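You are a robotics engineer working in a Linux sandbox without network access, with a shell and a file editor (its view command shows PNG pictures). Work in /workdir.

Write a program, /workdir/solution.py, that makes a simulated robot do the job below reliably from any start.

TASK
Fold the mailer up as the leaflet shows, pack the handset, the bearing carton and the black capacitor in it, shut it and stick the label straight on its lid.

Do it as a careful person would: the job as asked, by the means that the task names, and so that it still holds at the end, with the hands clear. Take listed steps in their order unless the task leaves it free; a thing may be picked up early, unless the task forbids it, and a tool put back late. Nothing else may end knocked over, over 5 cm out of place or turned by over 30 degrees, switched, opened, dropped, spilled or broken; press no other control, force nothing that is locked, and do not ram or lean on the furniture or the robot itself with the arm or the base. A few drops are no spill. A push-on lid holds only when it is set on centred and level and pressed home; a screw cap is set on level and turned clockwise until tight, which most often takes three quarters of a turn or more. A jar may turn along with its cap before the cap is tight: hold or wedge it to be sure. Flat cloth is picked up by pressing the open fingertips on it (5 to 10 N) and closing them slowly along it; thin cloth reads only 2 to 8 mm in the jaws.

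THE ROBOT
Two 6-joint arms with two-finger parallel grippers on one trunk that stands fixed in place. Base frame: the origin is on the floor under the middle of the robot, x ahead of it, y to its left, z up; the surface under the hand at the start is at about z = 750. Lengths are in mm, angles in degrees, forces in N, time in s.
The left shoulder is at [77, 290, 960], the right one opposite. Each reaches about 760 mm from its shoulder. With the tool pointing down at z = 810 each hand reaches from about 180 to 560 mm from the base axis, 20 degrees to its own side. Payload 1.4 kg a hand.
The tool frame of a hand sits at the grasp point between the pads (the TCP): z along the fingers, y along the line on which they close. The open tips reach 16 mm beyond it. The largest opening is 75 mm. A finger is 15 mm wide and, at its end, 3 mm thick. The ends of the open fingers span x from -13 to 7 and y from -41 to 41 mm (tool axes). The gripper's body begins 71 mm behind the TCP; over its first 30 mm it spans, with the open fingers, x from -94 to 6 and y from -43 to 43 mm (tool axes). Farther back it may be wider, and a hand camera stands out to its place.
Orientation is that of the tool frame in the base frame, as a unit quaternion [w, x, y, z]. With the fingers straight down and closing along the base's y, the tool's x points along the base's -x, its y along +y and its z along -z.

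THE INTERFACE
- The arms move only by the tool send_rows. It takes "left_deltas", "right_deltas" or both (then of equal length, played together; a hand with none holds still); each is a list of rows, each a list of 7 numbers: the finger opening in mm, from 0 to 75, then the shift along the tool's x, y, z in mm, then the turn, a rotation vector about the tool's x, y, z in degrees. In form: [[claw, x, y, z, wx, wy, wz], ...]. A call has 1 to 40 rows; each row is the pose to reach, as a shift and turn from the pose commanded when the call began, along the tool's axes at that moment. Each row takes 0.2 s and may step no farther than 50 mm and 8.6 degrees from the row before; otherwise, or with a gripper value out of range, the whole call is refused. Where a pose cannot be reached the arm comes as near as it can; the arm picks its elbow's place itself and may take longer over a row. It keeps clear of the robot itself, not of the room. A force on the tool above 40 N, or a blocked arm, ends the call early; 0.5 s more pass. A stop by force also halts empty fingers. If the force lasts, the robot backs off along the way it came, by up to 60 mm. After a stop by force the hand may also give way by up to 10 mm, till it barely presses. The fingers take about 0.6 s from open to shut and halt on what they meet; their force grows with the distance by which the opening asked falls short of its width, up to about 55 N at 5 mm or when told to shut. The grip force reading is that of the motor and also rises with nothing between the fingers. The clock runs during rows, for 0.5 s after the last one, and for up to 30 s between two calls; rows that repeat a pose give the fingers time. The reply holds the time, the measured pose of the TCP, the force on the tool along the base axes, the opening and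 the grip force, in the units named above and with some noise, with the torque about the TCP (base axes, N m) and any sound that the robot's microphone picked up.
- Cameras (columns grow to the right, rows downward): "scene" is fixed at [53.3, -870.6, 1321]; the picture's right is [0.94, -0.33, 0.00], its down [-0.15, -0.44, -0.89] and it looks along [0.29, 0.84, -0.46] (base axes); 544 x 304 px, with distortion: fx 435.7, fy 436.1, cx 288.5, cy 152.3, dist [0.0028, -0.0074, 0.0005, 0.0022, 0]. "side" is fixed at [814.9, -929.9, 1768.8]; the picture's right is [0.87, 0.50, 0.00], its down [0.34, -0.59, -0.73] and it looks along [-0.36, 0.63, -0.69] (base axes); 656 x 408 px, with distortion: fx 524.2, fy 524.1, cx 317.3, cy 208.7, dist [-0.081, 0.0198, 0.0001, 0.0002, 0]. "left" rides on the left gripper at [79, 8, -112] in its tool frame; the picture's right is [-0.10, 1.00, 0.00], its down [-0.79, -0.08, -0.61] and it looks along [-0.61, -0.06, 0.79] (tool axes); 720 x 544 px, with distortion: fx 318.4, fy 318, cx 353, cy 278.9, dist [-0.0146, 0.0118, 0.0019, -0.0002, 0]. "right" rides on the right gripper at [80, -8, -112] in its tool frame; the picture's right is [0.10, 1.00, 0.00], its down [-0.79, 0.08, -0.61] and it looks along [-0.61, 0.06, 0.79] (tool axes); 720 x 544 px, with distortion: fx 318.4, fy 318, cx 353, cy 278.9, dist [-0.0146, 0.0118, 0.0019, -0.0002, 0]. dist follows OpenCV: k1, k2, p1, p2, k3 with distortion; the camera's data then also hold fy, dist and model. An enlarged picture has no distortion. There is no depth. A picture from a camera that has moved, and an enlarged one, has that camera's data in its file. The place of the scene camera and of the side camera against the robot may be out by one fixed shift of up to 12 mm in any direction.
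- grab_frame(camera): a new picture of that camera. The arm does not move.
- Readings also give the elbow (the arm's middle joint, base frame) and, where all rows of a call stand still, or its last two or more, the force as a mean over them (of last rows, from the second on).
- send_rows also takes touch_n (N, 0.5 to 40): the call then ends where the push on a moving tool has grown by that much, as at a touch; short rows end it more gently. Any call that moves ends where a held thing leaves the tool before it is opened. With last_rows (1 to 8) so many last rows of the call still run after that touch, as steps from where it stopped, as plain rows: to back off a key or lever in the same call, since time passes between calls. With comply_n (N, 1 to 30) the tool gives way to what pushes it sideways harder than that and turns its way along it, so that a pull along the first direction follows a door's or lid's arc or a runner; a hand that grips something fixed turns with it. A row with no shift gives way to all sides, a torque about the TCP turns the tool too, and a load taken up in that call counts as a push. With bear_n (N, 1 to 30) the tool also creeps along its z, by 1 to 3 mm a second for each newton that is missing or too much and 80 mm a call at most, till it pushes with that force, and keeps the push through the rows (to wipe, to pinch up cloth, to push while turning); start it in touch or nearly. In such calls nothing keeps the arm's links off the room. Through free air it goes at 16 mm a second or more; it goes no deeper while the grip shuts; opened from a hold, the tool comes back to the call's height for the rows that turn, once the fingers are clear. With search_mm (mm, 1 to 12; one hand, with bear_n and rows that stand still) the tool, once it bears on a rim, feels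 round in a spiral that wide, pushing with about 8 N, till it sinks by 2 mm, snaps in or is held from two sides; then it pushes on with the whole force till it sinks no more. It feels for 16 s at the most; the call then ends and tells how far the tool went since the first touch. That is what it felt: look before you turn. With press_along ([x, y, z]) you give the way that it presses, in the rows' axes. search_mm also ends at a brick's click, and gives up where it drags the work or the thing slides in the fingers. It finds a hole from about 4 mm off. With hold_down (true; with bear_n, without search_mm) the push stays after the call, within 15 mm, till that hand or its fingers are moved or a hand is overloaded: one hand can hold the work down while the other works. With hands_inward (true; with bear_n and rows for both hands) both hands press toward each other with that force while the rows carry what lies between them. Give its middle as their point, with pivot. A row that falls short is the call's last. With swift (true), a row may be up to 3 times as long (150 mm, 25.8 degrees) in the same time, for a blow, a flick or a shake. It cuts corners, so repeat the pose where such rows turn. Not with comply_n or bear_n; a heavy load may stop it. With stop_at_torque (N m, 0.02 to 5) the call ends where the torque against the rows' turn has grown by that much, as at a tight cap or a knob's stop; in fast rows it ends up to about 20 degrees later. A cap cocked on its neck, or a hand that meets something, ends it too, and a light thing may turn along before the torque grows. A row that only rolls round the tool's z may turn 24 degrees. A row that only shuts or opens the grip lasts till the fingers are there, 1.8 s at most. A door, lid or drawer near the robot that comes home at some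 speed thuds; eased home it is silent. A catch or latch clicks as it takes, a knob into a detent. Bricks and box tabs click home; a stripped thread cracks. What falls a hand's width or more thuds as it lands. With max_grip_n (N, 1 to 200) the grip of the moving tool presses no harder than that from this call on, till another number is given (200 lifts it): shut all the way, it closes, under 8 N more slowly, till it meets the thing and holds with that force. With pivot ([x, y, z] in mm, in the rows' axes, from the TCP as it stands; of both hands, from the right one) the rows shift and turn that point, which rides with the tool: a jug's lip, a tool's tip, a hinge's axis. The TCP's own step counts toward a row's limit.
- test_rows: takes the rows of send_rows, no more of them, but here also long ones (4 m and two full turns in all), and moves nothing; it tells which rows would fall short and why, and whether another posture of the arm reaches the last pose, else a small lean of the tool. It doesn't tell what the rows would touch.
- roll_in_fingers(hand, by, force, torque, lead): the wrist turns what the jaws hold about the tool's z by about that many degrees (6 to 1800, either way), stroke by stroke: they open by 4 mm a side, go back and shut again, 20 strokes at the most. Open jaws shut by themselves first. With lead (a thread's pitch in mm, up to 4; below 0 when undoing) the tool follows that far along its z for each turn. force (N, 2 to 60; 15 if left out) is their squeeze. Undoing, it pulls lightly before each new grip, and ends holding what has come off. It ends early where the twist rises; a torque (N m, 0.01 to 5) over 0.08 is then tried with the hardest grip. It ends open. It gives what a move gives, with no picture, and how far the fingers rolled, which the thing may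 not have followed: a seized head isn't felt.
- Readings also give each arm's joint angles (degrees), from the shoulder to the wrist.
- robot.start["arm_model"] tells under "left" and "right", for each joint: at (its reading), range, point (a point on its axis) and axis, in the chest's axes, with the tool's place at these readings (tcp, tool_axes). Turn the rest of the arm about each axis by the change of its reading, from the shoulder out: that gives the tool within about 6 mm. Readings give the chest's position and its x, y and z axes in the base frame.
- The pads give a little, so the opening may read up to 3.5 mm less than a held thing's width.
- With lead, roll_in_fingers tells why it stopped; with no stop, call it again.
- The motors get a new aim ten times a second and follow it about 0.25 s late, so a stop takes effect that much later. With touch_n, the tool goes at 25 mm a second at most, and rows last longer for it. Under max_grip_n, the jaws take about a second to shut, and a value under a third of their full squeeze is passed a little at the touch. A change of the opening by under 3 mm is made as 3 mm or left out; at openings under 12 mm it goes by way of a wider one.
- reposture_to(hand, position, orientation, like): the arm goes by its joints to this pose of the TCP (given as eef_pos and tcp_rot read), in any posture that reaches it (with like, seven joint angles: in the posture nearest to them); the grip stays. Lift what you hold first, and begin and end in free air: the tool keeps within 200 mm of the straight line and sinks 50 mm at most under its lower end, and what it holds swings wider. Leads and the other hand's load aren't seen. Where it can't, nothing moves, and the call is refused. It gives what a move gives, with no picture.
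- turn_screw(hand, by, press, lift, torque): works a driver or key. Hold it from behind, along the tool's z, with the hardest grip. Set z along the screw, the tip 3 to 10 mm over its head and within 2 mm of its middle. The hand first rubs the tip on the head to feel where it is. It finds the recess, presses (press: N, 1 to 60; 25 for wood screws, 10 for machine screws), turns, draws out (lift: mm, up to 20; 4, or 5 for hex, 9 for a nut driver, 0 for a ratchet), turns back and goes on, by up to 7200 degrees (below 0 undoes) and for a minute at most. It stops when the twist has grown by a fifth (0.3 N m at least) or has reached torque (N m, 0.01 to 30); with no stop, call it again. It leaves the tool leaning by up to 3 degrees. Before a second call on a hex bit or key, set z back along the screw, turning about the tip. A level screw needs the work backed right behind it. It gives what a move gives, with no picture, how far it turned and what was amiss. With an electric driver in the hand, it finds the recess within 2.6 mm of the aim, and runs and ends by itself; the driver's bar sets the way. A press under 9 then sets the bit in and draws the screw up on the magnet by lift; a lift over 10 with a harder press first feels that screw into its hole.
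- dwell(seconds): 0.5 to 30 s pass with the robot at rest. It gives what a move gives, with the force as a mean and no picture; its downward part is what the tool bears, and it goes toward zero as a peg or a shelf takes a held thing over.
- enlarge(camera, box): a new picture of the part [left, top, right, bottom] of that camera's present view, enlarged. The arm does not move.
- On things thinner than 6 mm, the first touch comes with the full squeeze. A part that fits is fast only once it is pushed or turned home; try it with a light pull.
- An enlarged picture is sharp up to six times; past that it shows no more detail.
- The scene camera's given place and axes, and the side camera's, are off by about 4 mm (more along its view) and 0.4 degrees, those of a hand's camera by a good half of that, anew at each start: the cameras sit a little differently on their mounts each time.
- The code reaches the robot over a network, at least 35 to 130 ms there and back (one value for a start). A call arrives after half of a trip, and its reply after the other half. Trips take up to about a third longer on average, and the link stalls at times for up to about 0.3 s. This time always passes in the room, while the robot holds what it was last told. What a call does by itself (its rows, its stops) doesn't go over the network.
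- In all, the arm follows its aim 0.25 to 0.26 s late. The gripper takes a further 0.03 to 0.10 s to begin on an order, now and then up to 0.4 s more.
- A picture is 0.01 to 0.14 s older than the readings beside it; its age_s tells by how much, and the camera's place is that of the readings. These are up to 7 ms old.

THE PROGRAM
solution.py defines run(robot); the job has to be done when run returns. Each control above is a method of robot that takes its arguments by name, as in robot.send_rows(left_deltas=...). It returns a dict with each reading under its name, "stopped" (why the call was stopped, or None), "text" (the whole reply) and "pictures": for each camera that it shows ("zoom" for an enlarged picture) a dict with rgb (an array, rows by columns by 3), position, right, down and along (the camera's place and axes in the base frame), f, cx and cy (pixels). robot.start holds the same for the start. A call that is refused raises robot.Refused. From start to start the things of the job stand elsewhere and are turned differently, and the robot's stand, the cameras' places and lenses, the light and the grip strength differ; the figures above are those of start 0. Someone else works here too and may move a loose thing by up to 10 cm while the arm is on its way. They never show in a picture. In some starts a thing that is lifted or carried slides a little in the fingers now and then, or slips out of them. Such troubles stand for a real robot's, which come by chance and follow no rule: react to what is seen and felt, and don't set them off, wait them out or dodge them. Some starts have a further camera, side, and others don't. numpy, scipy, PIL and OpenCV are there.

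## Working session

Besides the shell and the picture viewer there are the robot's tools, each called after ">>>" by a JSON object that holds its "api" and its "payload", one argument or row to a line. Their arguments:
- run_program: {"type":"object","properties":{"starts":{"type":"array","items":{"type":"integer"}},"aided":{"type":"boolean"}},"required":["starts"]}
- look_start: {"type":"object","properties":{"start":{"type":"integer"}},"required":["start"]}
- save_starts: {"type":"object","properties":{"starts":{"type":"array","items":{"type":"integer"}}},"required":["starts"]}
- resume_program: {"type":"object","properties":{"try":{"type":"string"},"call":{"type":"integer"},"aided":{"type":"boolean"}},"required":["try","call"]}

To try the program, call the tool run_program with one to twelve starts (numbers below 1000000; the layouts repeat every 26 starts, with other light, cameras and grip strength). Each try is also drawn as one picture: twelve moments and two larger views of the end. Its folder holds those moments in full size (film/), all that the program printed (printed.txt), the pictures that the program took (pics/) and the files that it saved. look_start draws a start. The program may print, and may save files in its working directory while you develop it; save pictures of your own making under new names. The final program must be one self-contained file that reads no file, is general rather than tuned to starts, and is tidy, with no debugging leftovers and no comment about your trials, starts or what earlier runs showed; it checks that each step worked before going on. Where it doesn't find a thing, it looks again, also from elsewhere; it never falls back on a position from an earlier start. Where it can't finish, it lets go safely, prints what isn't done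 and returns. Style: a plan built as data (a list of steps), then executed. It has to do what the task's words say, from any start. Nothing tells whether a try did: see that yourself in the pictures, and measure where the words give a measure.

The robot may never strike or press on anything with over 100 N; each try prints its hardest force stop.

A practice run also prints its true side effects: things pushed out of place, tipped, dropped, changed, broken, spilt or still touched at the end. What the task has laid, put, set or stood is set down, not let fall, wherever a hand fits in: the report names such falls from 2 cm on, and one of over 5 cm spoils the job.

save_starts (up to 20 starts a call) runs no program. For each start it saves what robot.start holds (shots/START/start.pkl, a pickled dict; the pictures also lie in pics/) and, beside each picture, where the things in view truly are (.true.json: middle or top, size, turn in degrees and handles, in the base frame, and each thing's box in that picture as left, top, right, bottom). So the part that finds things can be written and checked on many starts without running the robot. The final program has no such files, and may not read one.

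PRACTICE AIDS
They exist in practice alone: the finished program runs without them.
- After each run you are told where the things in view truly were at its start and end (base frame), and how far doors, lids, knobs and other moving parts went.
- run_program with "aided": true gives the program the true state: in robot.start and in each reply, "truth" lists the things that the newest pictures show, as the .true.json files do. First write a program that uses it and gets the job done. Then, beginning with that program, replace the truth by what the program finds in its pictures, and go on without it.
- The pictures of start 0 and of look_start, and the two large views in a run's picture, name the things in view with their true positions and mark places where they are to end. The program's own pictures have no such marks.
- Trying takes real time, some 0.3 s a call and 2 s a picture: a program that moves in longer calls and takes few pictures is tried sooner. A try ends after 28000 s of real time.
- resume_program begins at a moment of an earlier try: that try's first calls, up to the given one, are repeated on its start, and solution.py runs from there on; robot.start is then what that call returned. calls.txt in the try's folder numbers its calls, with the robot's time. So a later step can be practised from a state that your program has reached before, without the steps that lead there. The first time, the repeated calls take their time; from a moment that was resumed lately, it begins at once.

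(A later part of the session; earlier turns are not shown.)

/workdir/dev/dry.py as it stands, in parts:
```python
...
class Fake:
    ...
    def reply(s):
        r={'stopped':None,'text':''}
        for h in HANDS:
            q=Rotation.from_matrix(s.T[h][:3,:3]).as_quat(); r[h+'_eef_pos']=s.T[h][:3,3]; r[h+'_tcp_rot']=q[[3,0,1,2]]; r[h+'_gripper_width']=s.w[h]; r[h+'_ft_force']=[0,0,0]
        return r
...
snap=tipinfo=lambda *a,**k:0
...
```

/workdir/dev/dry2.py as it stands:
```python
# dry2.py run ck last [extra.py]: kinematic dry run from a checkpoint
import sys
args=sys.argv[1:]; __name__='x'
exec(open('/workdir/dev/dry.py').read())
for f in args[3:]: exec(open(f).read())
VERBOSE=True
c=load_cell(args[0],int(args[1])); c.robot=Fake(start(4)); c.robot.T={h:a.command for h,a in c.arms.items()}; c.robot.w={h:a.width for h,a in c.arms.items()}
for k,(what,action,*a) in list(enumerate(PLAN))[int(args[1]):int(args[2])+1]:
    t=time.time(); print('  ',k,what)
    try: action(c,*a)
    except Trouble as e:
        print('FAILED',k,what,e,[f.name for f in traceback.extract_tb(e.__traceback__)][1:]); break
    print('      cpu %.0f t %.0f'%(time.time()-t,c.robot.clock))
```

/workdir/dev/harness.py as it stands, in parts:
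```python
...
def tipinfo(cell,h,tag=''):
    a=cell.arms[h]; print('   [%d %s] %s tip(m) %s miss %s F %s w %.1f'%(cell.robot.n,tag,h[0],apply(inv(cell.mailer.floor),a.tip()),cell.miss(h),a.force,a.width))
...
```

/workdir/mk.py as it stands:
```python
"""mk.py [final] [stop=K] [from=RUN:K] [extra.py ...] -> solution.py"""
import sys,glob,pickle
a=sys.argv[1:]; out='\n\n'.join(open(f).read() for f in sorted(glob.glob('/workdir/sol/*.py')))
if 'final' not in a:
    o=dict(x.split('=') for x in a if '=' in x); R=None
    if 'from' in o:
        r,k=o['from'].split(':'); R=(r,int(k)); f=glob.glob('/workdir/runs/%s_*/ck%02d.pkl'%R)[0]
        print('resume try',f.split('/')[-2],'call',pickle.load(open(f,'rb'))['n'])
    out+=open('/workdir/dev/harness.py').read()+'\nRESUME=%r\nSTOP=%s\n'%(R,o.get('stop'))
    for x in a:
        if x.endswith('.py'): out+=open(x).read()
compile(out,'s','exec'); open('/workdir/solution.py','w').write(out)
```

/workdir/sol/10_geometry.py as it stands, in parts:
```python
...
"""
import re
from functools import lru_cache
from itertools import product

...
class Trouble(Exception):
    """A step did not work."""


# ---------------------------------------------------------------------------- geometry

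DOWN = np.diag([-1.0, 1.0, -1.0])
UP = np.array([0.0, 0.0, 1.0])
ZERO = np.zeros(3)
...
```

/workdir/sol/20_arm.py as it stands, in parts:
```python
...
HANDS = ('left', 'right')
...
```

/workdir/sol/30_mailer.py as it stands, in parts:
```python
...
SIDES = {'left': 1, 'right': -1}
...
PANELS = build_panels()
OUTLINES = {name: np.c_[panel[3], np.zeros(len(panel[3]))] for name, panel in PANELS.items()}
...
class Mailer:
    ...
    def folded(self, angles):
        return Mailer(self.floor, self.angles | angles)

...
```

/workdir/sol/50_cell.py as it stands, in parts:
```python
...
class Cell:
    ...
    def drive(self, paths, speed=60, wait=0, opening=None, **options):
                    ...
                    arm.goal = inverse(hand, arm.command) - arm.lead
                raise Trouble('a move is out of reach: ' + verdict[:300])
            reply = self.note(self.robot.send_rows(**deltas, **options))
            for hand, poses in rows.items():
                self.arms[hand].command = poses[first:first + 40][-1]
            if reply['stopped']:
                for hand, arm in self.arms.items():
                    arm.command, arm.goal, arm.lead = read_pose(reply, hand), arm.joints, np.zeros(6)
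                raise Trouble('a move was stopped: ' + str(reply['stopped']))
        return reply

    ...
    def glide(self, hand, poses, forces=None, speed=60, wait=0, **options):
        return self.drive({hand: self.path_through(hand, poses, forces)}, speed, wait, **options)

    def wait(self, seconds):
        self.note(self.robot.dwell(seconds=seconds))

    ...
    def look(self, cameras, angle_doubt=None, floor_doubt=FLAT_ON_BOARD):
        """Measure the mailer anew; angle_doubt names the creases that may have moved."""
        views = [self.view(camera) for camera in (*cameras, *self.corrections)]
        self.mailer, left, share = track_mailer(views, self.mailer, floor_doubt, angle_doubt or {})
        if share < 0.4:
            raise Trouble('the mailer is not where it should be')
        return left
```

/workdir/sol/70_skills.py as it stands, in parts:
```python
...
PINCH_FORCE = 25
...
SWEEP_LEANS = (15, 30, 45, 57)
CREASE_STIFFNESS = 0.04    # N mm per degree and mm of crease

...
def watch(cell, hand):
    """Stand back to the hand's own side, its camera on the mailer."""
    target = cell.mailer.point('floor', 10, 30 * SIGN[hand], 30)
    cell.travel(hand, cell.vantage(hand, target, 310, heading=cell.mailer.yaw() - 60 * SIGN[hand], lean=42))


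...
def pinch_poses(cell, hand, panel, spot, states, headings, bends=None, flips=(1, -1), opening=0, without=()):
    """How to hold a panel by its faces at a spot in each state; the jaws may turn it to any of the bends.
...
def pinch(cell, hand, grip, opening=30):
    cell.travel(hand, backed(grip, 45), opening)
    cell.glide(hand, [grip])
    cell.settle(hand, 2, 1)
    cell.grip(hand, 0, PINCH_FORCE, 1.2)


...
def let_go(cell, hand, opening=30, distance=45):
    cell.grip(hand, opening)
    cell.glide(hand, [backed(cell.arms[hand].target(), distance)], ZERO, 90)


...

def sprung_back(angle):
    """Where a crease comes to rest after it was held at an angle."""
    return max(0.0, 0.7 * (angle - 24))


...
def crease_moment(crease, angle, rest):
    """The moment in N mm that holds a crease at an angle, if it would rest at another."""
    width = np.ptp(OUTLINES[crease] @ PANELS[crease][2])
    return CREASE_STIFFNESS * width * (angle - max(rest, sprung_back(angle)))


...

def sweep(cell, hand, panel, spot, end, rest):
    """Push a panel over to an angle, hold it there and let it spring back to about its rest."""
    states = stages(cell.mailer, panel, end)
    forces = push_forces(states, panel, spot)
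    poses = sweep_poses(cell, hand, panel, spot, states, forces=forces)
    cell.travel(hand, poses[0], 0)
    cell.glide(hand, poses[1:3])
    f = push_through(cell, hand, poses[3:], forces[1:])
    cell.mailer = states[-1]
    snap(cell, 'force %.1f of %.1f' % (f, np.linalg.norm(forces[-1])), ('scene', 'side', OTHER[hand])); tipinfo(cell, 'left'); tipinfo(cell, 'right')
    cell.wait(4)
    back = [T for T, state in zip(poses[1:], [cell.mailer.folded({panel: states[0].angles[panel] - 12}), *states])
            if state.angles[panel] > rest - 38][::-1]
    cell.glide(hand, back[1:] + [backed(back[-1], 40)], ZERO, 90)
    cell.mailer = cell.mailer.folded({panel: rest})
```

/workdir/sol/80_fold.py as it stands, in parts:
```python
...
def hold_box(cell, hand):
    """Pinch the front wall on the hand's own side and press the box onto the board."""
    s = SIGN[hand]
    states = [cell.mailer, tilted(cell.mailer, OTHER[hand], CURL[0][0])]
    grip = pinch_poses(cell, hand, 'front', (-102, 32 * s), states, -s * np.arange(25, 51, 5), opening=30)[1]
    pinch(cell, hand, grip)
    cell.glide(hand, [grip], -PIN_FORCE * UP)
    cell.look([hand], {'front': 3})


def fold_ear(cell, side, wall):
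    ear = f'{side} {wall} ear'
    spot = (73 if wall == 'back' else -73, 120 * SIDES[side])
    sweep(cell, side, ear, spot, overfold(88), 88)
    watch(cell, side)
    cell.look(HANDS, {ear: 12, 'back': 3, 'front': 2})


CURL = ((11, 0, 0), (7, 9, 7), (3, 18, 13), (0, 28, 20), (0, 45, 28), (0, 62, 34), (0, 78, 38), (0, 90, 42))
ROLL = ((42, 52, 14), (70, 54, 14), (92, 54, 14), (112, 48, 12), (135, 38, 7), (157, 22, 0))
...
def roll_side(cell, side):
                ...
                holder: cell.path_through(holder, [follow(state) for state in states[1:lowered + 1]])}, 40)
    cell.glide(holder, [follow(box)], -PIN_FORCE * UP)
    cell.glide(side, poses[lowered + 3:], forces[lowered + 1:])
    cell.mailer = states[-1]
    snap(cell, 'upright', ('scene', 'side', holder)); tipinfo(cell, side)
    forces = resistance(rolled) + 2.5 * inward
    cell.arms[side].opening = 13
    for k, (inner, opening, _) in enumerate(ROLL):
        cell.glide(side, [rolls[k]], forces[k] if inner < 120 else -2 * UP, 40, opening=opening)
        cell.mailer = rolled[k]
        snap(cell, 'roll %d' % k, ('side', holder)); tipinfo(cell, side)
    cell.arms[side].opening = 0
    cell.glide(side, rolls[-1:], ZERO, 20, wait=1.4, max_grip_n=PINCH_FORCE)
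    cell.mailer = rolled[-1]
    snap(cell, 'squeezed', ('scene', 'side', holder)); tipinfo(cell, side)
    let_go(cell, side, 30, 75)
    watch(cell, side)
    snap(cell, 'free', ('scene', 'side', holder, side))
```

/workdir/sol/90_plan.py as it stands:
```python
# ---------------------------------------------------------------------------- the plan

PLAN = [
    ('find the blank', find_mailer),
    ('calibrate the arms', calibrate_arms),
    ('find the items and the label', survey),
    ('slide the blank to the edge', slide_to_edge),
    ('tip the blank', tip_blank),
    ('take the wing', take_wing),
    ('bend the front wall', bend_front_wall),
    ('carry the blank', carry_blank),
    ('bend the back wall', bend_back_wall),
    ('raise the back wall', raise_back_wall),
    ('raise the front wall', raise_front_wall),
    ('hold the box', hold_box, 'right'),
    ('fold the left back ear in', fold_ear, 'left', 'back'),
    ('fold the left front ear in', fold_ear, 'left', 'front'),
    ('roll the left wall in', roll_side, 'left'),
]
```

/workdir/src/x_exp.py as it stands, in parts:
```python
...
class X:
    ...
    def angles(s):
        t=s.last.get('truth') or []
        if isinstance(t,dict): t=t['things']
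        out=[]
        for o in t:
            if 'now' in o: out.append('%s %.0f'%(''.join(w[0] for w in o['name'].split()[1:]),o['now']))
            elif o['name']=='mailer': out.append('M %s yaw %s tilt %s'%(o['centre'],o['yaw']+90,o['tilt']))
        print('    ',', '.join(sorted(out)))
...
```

View /workdir/dev/m.png

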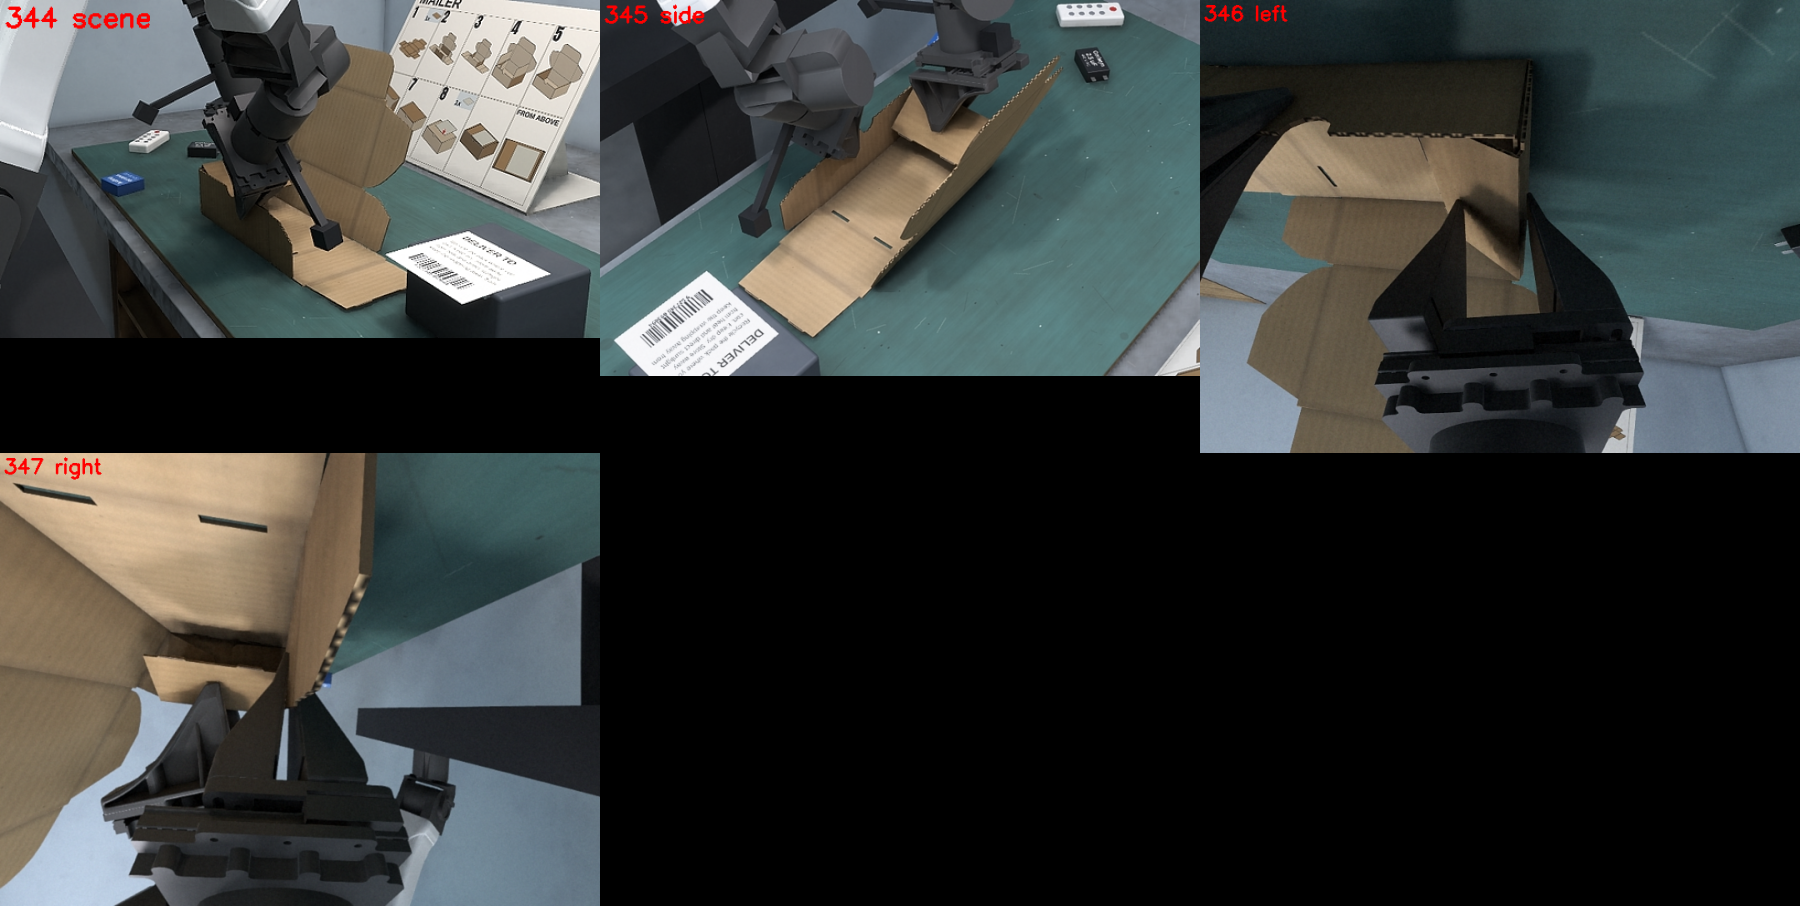

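```bash
cd /workdir && python3 - <<'E'
p='sol/10_geometry.py'; s=open(p).read()
s=s.replace('''    """A step did not work."""
''','''    """A step did not work."""


class Slip(Trouble):
    """A move ended because what was between the fingers gave way or left them."""
''')
open(p,'w').write(s)
p='sol/50_cell.py'; s=open(p).read()
s=s.replace('''                raise Trouble('a move was stopped: ' + str(reply['stopped']))''','''                raise (Slip if 'held thing' in reply['stopped'] else Trouble)(reply['stopped'])''')
open(p,'w').write(s)
p='sol/70_skills.py'; s=open(p).read()
s=s.replace('''    width = np.ptp(OUTLINES[crease] @ PANELS[crease][2])
    return CREASE_STIFFNESS * width * (angle - max(rest, sprung_back(angle)))
''','''    return CREASE_STIFFNESS[crease.split()[-1]] * (angle - max(rest, sprung_back(angle)))
''').replace("CREASE_STIFFNESS = 0.04    # N mm per degree and mm of crease","CREASE_STIFFNESS = {'front': 5.6, 'back': 5.6, 'lid': 5.2, 'tuck': 4.0, 'wing': 3.0, 'ear': 0.7}    # N mm per degree")
s=s.replace('''def sprung_back(''','''def insist(cell, hand, T, force, speed, **options):
    """Go on to a pose though what is between the fingers gives way."""
    for _ in range(5):
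        with suppress(Slip):
            return cell.glide(hand, [T], force, speed, **options)
    raise Trouble(f'the {hand} hand does not get on')


def sprung_back(''')
open(p,'w').write(s)
p='sol/10_geometry.py'; s=open(p).read()
s=s.replace('import re\n','import re\nfrom contextlib import suppress\n'); open(p,'w').write(s)
p='sol/80_fold.py'; s=open(p).read()
s=s.replace("cell.glide(side, [rolls[k]], forces[k] if inner < 120 else -2 * UP, 40, opening=opening)","insist(cell, side, rolls[k], forces[k] if inner < 120 else -3 * UP, 40, opening=opening)")
s=s.replace("cell.glide(side, rolls[-1:], ZERO, 20, wait=1.4, max_grip_n=PINCH_FORCE)","insist(cell, side, rolls[-1], -3 * UP, 20, wait=1.4, max_grip_n=PINCH_FORCE)")
s=s.replace('''CURL = (''','''def square_back_wall(cell, side):
    """A folded wall gives easily backward; push it upright again."""
    if cell.mailer.angles['back'] < 83:
        sweep(cell, side, 'back', (103, 68 * SIDES[side]), 94, 86, 0.5)
        watch(cell, side)
        cell.look(HANDS, {'back': 8})


CURL = (''')
open(p,'w').write(s)
p='sol/70_skills.py'; s=open(p).read()
s=s.replace("def sweep(cell, hand, panel, spot, end, rest):","def sweep(cell, hand, panel, spot, end, rest, hold=4):").replace("cell.wait(4)","cell.wait(hold)")
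open(p,'w').write(s)
p='sol/90_plan.py'; s=open(p).read()
s=s.replace('''    ('roll the left''','''    ('square the back wall', square_back_wall, 'left'),
    ('roll the left''')
open(p,'w').write(s)
E
python3 dev/dry2.py 032 14 15;python3 mk.py from=032:12
```

```text
   14 square the back wall
      scene 0 allowed 404 reach 86 room 14 ['h-55 l57 s120 r12 m28', 'h-85 l57 s150 r12 m32', 'h-55 l57 s90 r12 m50', 'h-85 l57 s180 r12 m13']
      scene 1 allowed 404 reach 87 room 0 ['h-85 l57 s120 r3 m33', 'h-85 l45 s150 r-2 m38', 'h-55 l57 s120 r-4 m25', 'h-85 l57 s180 r-5 m6']
      scene 2 allowed 404 reach 92 room 0 ['h-55 l57 s120 r-0 m25', 'h-85 l57 s180 r-2 m6', 'h-85 l57 s150 r-2 m33', 'h-55 l57 s-30 r-3 m58']
      scene 3 allowed 460 reach 125 room 0 ['h-85 l57 s120 r2 m34', 'h-85 l57 s150 r2 m33', 'h-25 l45 s-60 r0 m62', 'h-85 l57 s180 r-1 m5']
      scene 4 allowed 517 reach 156 room 5 ['h-115 l57 s-150 r6 m4', 'h-115 l45 s180 r6 m7', 'h-85 l57 s120 r6 m34', 'h-85 l57 s90 r5 m34']
FAILED 14 square the back wall the left hand has no room for its work ['square_back_wall', 'sweep', 'sweep_poses', 'choose', 'choose']
resume try 032_start4 call 254
```

>>> {"api": "resume_program", "payload": {
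  "try": "032_start4",
  "call": 254,
  "aided": true
}}

```text
start 4: the program ran to its end; ended at 329 s after 50 calls; force stops 0; side effects: post box front is still touched; picture: runs/036_start4/film.png
truly, at the start (base frame, mm): mailer middle [437.0, 10.0, 763.0], turned -90.0 degrees; handset middle [420.0, 396.0, 770.0], turned -44.0 degrees; mailer inside top [441.0, 10.0, 764.0], turned -90.0 degrees; bearing carton middle [320.0, 214.0, 770.0], turned 106.0 degrees; black capacitor middle [486.0, 304.0, 771.0], turned -36.0 degrees; label middle [477.0, -310.0, 837.0], turned -90.0 degrees; mailer right front ear middle [352.0, -98.0, 763.0], turned to -0.0 degrees (shut 90.0, open 0.0); mailer front wall middle [350.0, 10.0, 763.0], turned to 0.0 degrees (shut 90.0, open 0.0); mailer left front ear middle [352.0, 118.0, 763.0], turned to -0.0 degrees (shut 90.0, open 0.0); mailer left inner wall middle [437.0, 193.0, 763.0], turned to -0.0 degrees (shut 90.0, open 0.0); mailer left wall top middle [437.0, 160.0, 763.0], turned to -0.0 degrees (shut 90.0, open 0.0); mailer left outer wall middle [437.0, 127.0, 763.0], turned to 0.0 degrees (shut 90.0, open 0.0); mailer right outer wall middle [437.0, -107.0, 763.0], turned to 0.0 degrees (shut 90.0, open 0.0); mailer right wall top middle [437.0, -140.0, 763.0], turned to -0.0 degrees (shut 90.0, open 0.0); mailer right inner wall middle [437.0, -173.0, 763.0], turned to -0.0 degrees (shut 90.0, open 0.0); mailer left back ear middle [522.0, 118.0, 763.0], turned to 0.0 degrees (shut 90.0, open 0.0)
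truly, at the end (base frame, mm): mailer middle [450.0, 1.0, 763.0], turned -85.0 degrees; handset middle [420.0, 396.0, 770.0], turned -44.0 degrees; mailer inside top [454.0, 1.0, 764.0], turned -85.0 degrees; bearing carton middle [320.0, 214.0, 770.0], turned 106.0 degrees; black capacitor middle [486.0, 304.0, 771.0], turned -36.0 degrees; label middle [477.0, -310.0, 837.0], turned -90.0 degrees; mailer front wall middle [392.0, -4.0, 794.0], turned to 85.7 degrees (shut 90.0, open 0.0); mailer right front ear middle [398.0, -112.0, 792.0], turned to -7.0 degrees (shut 90.0, open 0.0); mailer right outer wall middle [460.0, -116.0, 763.0], turned to 0.0 degrees (shut 90.0, open 0.0); mailer left front ear middle [409.0, 81.0, 794.0], turned to 88.7 degrees (shut 90.0, open 0.0); mailer back wall middle [514.0, 6.0, 793.0], turned to 74.6 degrees (shut 90.0, open 0.0); mailer right wall top middle [463.0, -149.0, 763.0], turned to 1.1 degrees (shut 90.0, open 0.0); packing board middle [519.0, 10.0, 756.0], turned -90.0 degrees; mailer right back ear middle [523.0, -102.0, 791.0], turned to -1.2 degrees (shut 90.0, open 0.0); mailer left back ear middle [482.0, 89.0, 798.0], turned to 84.6 degrees (shut 90.0, open 0.0); mailer left lid wing middle [525.0, 108.0, 878.0], turned to 1.8 degrees (shut 90.0, open 0.0)
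truly, parts that move: mailer right front ear turns from 90 (shut) to 0 (open) degrees: -0 at the start, -19.3 to 1.3 on the way, -7 at the end; mailer front wall turns from 90 (shut) to 0 (open) degrees: 0 at the start, 0 to 146.2 on the way, 85.7 at the end; mailer left front ear turns from 90 (shut) to 0 (open) degrees: -0 at the start, -19.3 to 152.5 on the way, 88.7 at the end; mailer left inner wall turns from 90 (shut) to 0 (open) degrees: -0 at the start, -0 to -0 on the way, 0 at the end; mailer left wall top turns from 90 (shut) to 0 (open) degrees: -0 at the start, -0 to -0 on the way, -0 at the end; mailer left outer wall turns from 90 (shut) to 0 (open) degrees: 0 at the start, 0 to 0 on the way, 0 at the end; mailer right outer wall turns from 90 (shut) to 0 (open) degrees: 0 at the start, 0 to 0 on the way, 0 at the end; mailer right wall top turns from 90 (shut) to 0 (open) degrees: -0 at the start, -0 to 1.1 on the way, 1.1 at the end
== 12 fold the left back ear in (call 254)
   [268 t290 force 1.9 of 1.2] M [443.   -3.8 762.3] yaw 4.9 (true [442.8  -2.  763. ] 5 tilt 0) front 84/86 back 86/75 lid 3/? LFE -7/-7 LBE 150/144 RFE -7/-7
   [268 ] l tip(m) [35.4 54.4 20.9] miss [-1.4 -0.1 -2.3] F [ 1.2 -0.5 -0.5] w 0.0
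   [268 ] r tip(m) [-58.7 -20.6  33.2] miss [-1.  -0.1  3. ] F [-1.1 -1.5 16.8] w 1.7
   [277 t300 real 118 cpu 3] M [443.1  -2.3 762.2] yaw 4.9 (true [443.8  -2.  763. ] 5 tilt 0) front 84/86 back 75/75 lid 3/? LFE -7/-7 LBE 87/85 RFE -7/-7
== 13 fold the left front ear in (call 277)
   [291 t317 force 0.1 of 1.2] M [443.1  -2.3 762.2] yaw 4.9 (true [443.8  -2.  763. ] 5 tilt 0) front 84/86 back 75/75 lid 3/? LFE 150/151 LBE 87/85 RFE -7/-7
   [291 ] l tip(m) [-35.5  55.6  17.2] miss [ 1.5 -0.6  2. ] F [-0.1  0.7 -0.7] w 0.0
   [291 ] r tip(m) [-58.5 -21.7  33.6] miss [-1.2 -0.6  3. ] F [-1.9 -2.8 15.4] w 1.7
   [300 t327 real 113 cpu 5] M [443.5  -1.5 762.2] yaw 4.9 (true [443.8  -1.  763. ] 5 tilt 0) front 84/86 back 74/75 lid 3/? LFE 90/89 LBE 87/85 RFE -7/-7
== 14 square the back wall (call 300)
FAILED Trouble('the left hand has no room for its work')
    ~~~~~^^^^^^^^^^^^^^^^^^^^^^^^^^^^^^^^^^^^^^^^^^^^^^^^^^^^^^^^^^
    poses = sweep_poses(cell, hand, panel, spot, states, forces=forces)
    poses = cell.choose(hand, range(len(rotations)), place, scenes, change=swivel_costs(rotations), penalties=penalties,
  File "solution.py", line 925, in choose

   [304 t327 fail] M [443.5  -1.5 762.2] yaw 4.9 (true [443.8  -1.  763. ] 5 tilt 0) front 84/86 back 74/75 lid 3/? LFE 90/89 LBE 87/85 RFE -7/-7
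```

```bash
cd /workdir && python3 - <<'E'
p='sol/80_fold.py'; s=open(p).read()
a=s.index('def square_back_wall('); b=s.index('CURL = (')
s=s[:a]+'''def square_back_wall(cell, side):
    """A folded wall gives easily backward; pull it upright again by its ear."""
    s, ear = SIDES[side], f'{side} back ear'
    upright = cell.mailer.folded({'back': 91, ear: 90})
    poses = pinch_poses(cell, side, ear, (97, 113 * s), [cell.mailer, upright], 180 + s * np.arange(20, 51, 5), [90], opening=25)
    pinch(cell, side, poses[1], 25)
    cell.glide(side, poses[3:], -3 * UP - cell.mailer.floor[:3, 0], 30, wait=1)
    cell.mailer = upright
    snap(cell, 'squared'); tipinfo(cell, side)
    let_go(cell, side, 25)
    watch(cell, side)
    cell.look(HANDS, {'back': 8, ear: 8})


'''+s[b:]
s=s.replace("-s * np.arange(25, 51, 5), opening=30)[1]","-s * np.arange(25, 51, 5), [89], opening=30)[1]")
s=s.replace("    cell.look([hand], {'front': 3})","    cell.mailer = cell.mailer.folded({'front': 89})\n    cell.look([hand], {'front': 3})")
s=s.replace("(73 if wall == 'back' else -73, 120","(69 if wall == 'back' else -73, 120")
open(p,'w').write(s)
E
python3 dev/dry2.py 036 14 15;python3 mk.py from=036:14
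```

```text
   14 square the back wall
      scene 0 allowed 14 reach 7 room 3 ['h5 l34 s0 r18 m67', 'h5 l29 s0 r15 m62', 'h4 l24 s1 r6 m54', 'h4 l19 s1 r2 m47']
      scene 1 allowed 14 reach 7 room 0 ['h5 l34 s0 r2 m68', 'h5 l29 s0 r-2 m68', 'h4 l24 s1 r-7 m60', 'h4 l19 s1 r-9 m53']
      scene 2 allowed 14 reach 7 room 0 ['h5 l34 s0 r2 m68', 'h5 l29 s0 r-2 m68', 'h4 l24 s1 r-7 m60', 'h4 l19 s1 r-9 m53']
      scene 3 allowed 14 reach 7 room 0 ['h5 l51 s0 r2 m54', 'h5 l46 s0 r-2 m59', 'h5 l41 s0 r-7 m63', 'h5 l36 s0 r-9 m67']
FAILED 14 square the back wall the left hand has no room for its work ['square_back_wall', 'pinch_poses', 'choose', 'choose']
resume try 036_start4 call 300
```

>>> {"api": "resume_program", "payload": {
  "try": "036_start4",
  "call": 300,
  "aided": true
}}

```text
start 4: the program ran to its end; ended at 328 s after 4 calls; force stops 0; side effects: post box front is still touched; picture: runs/037_start4/film.png
truly, at the start (base frame, mm): mailer middle [437.0, 10.0, 763.0], turned -90.0 degrees; handset middle [420.0, 396.0, 770.0], turned -44.0 degrees; mailer inside top [441.0, 10.0, 764.0], turned -90.0 degrees; bearing carton middle [320.0, 214.0, 770.0], turned 106.0 degrees; black capacitor middle [486.0, 304.0, 771.0], turned -36.0 degrees; label middle [477.0, -310.0, 837.0], turned -90.0 degrees; mailer right front ear middle [352.0, -98.0, 763.0], turned to -0.0 degrees (shut 90.0, open 0.0); mailer front wall middle [350.0, 10.0, 763.0], turned to 0.0 degrees (shut 90.0, open 0.0); mailer left front ear middle [352.0, 118.0, 763.0], turned to -0.0 degrees (shut 90.0, open 0.0); mailer left inner wall middle [437.0, 193.0, 763.0], turned to -0.0 degrees (shut 90.0, open 0.0); mailer left wall top middle [437.0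, 160.0, 763.0], turned to -0.0 degrees (shut 90.0, open 0.0); mailer left outer wall middle [437.0, 127.0, 763.0], turned to 0.0 degrees (shut 90.0, open 0.0); mailer right outer wall middle [437.0, -107.0, 763.0], turned to 0.0 degrees (shut 90.0, open 0.0); mailer right wall top middle [437.0, -140.0, 763.0], turned to -0.0 degrees (shut 90.0, open 0.0); mailer right inner wall middle [437.0, -173.0, 763.0], turned to -0.0 degrees (shut 90.0, open 0.0); mailer left back ear middle [522.0, 118.0, 763.0], turned to 0.0 degrees (shut 90.0, open 0.0)
truly, at the end (base frame, mm): mailer middle [450.0, 1.0, 763.0], turned -85.0 degrees; handset middle [420.0, 396.0, 770.0], turned -44.0 degrees; mailer inside top [454.0, 1.0, 764.0], turned -85.0 degrees; bearing carton middle [320.0, 214.0, 770.0], turned 106.0 degrees; black capacitor middle [486.0, 304.0, 771.0], turned -36.0 degrees; label middle [477.0, -310.0, 837.0], turned -90.0 degrees; mailer front wall middle [392.0, -4.0, 794.0], turned to 85.7 degrees (shut 90.0, open 0.0); mailer right front ear middle [398.0, -112.0, 792.0], turned to -7.0 degrees (shut 90.0, open 0.0); mailer right outer wall middle [460.0, -116.0, 763.0], turned to 0.0 degrees (shut 90.0, open 0.0); mailer left front ear middle [409.0, 81.0, 794.0], turned to 88.7 degrees (shut 90.0, open 0.0); mailer back wall middle [514.0, 6.0, 793.0], turned to 74.6 degrees (shut 90.0, open 0.0); mailer right wall top middle [463.0, -149.0, 763.0], turned to 1.1 degrees (shut 90.0, open 0.0); packing board middle [519.0, 10.0, 756.0], turned -90.0 degrees; mailer right back ear middle [523.0, -102.0, 791.0], turned to -1.2 degrees (shut 90.0, open 0.0); mailer left back ear middle [482.0, 89.0, 798.0], turned to 84.6 degrees (shut 90.0, open 0.0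); mailer left lid wing middle [525.0, 108.0, 878.0], turned to 1.8 degrees (shut 90.0, open 0.0)
truly, parts that move: mailer right front ear turns from 90 (shut) to 0 (open) degrees: -0 at the start, -7 to -0 on the way, -7 at the end; mailer front wall turns from 90 (shut) to 0 (open) degrees: 0 at the start, 0 to 85.8 on the way, 85.7 at the end; mailer left front ear turns from 90 (shut) to 0 (open) degrees: -0 at the start, -7 to 152.5 on the way, 88.7 at the end; mailer left inner wall turns from 90 (shut) to 0 (open) degrees: -0 at the start, -0 to -0 on the way, 0 at the end; mailer left wall top turns from 90 (shut) to 0 (open) degrees: -0 at the start, -0 to -0 on the way, -0 at the end; mailer left outer wall turns from 90 (shut) to 0 (open) degrees: 0 at the start, 0 to 0 on the way, 0 at the end; mailer right outer wall turns from 90 (shut) to 0 (open) degrees: 0 at the start, 0 to 0 on the way, 0 at the end; mailer right wall top turns from 90 (shut) to 0 (open) degrees: -0 at the start, -0 to 1.1 on the way, 1.1 at the end
== 14 square the back wall (call 300)
FAILED Trouble('the left hand has no room for its work')
    poses = pinch_poses(cell, side, ear, (97, 113 * s), [cell.mailer, upright], 180 + s * np.arange(20, 51, 5), [90], opening=25)
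    return cell.choose(hand, range(len(options)), place, scenes, [opening] * first + [5] * (len(states) - first),
                       np.array(change), np.array([abs(bend - cell.mailer.angles[panel]) / 20 for _, _, bend in options]))
  File "solution.py", line 925, in choose

   [304 t0 fail] M [443.5  -1.5 762.2] yaw 4.9 (true [443.8  -1.  763. ] 5 tilt 0) front 84/86 back 74/75 lid 3/? LFE 90/89 LBE 87/85 RFE -7/-7
```

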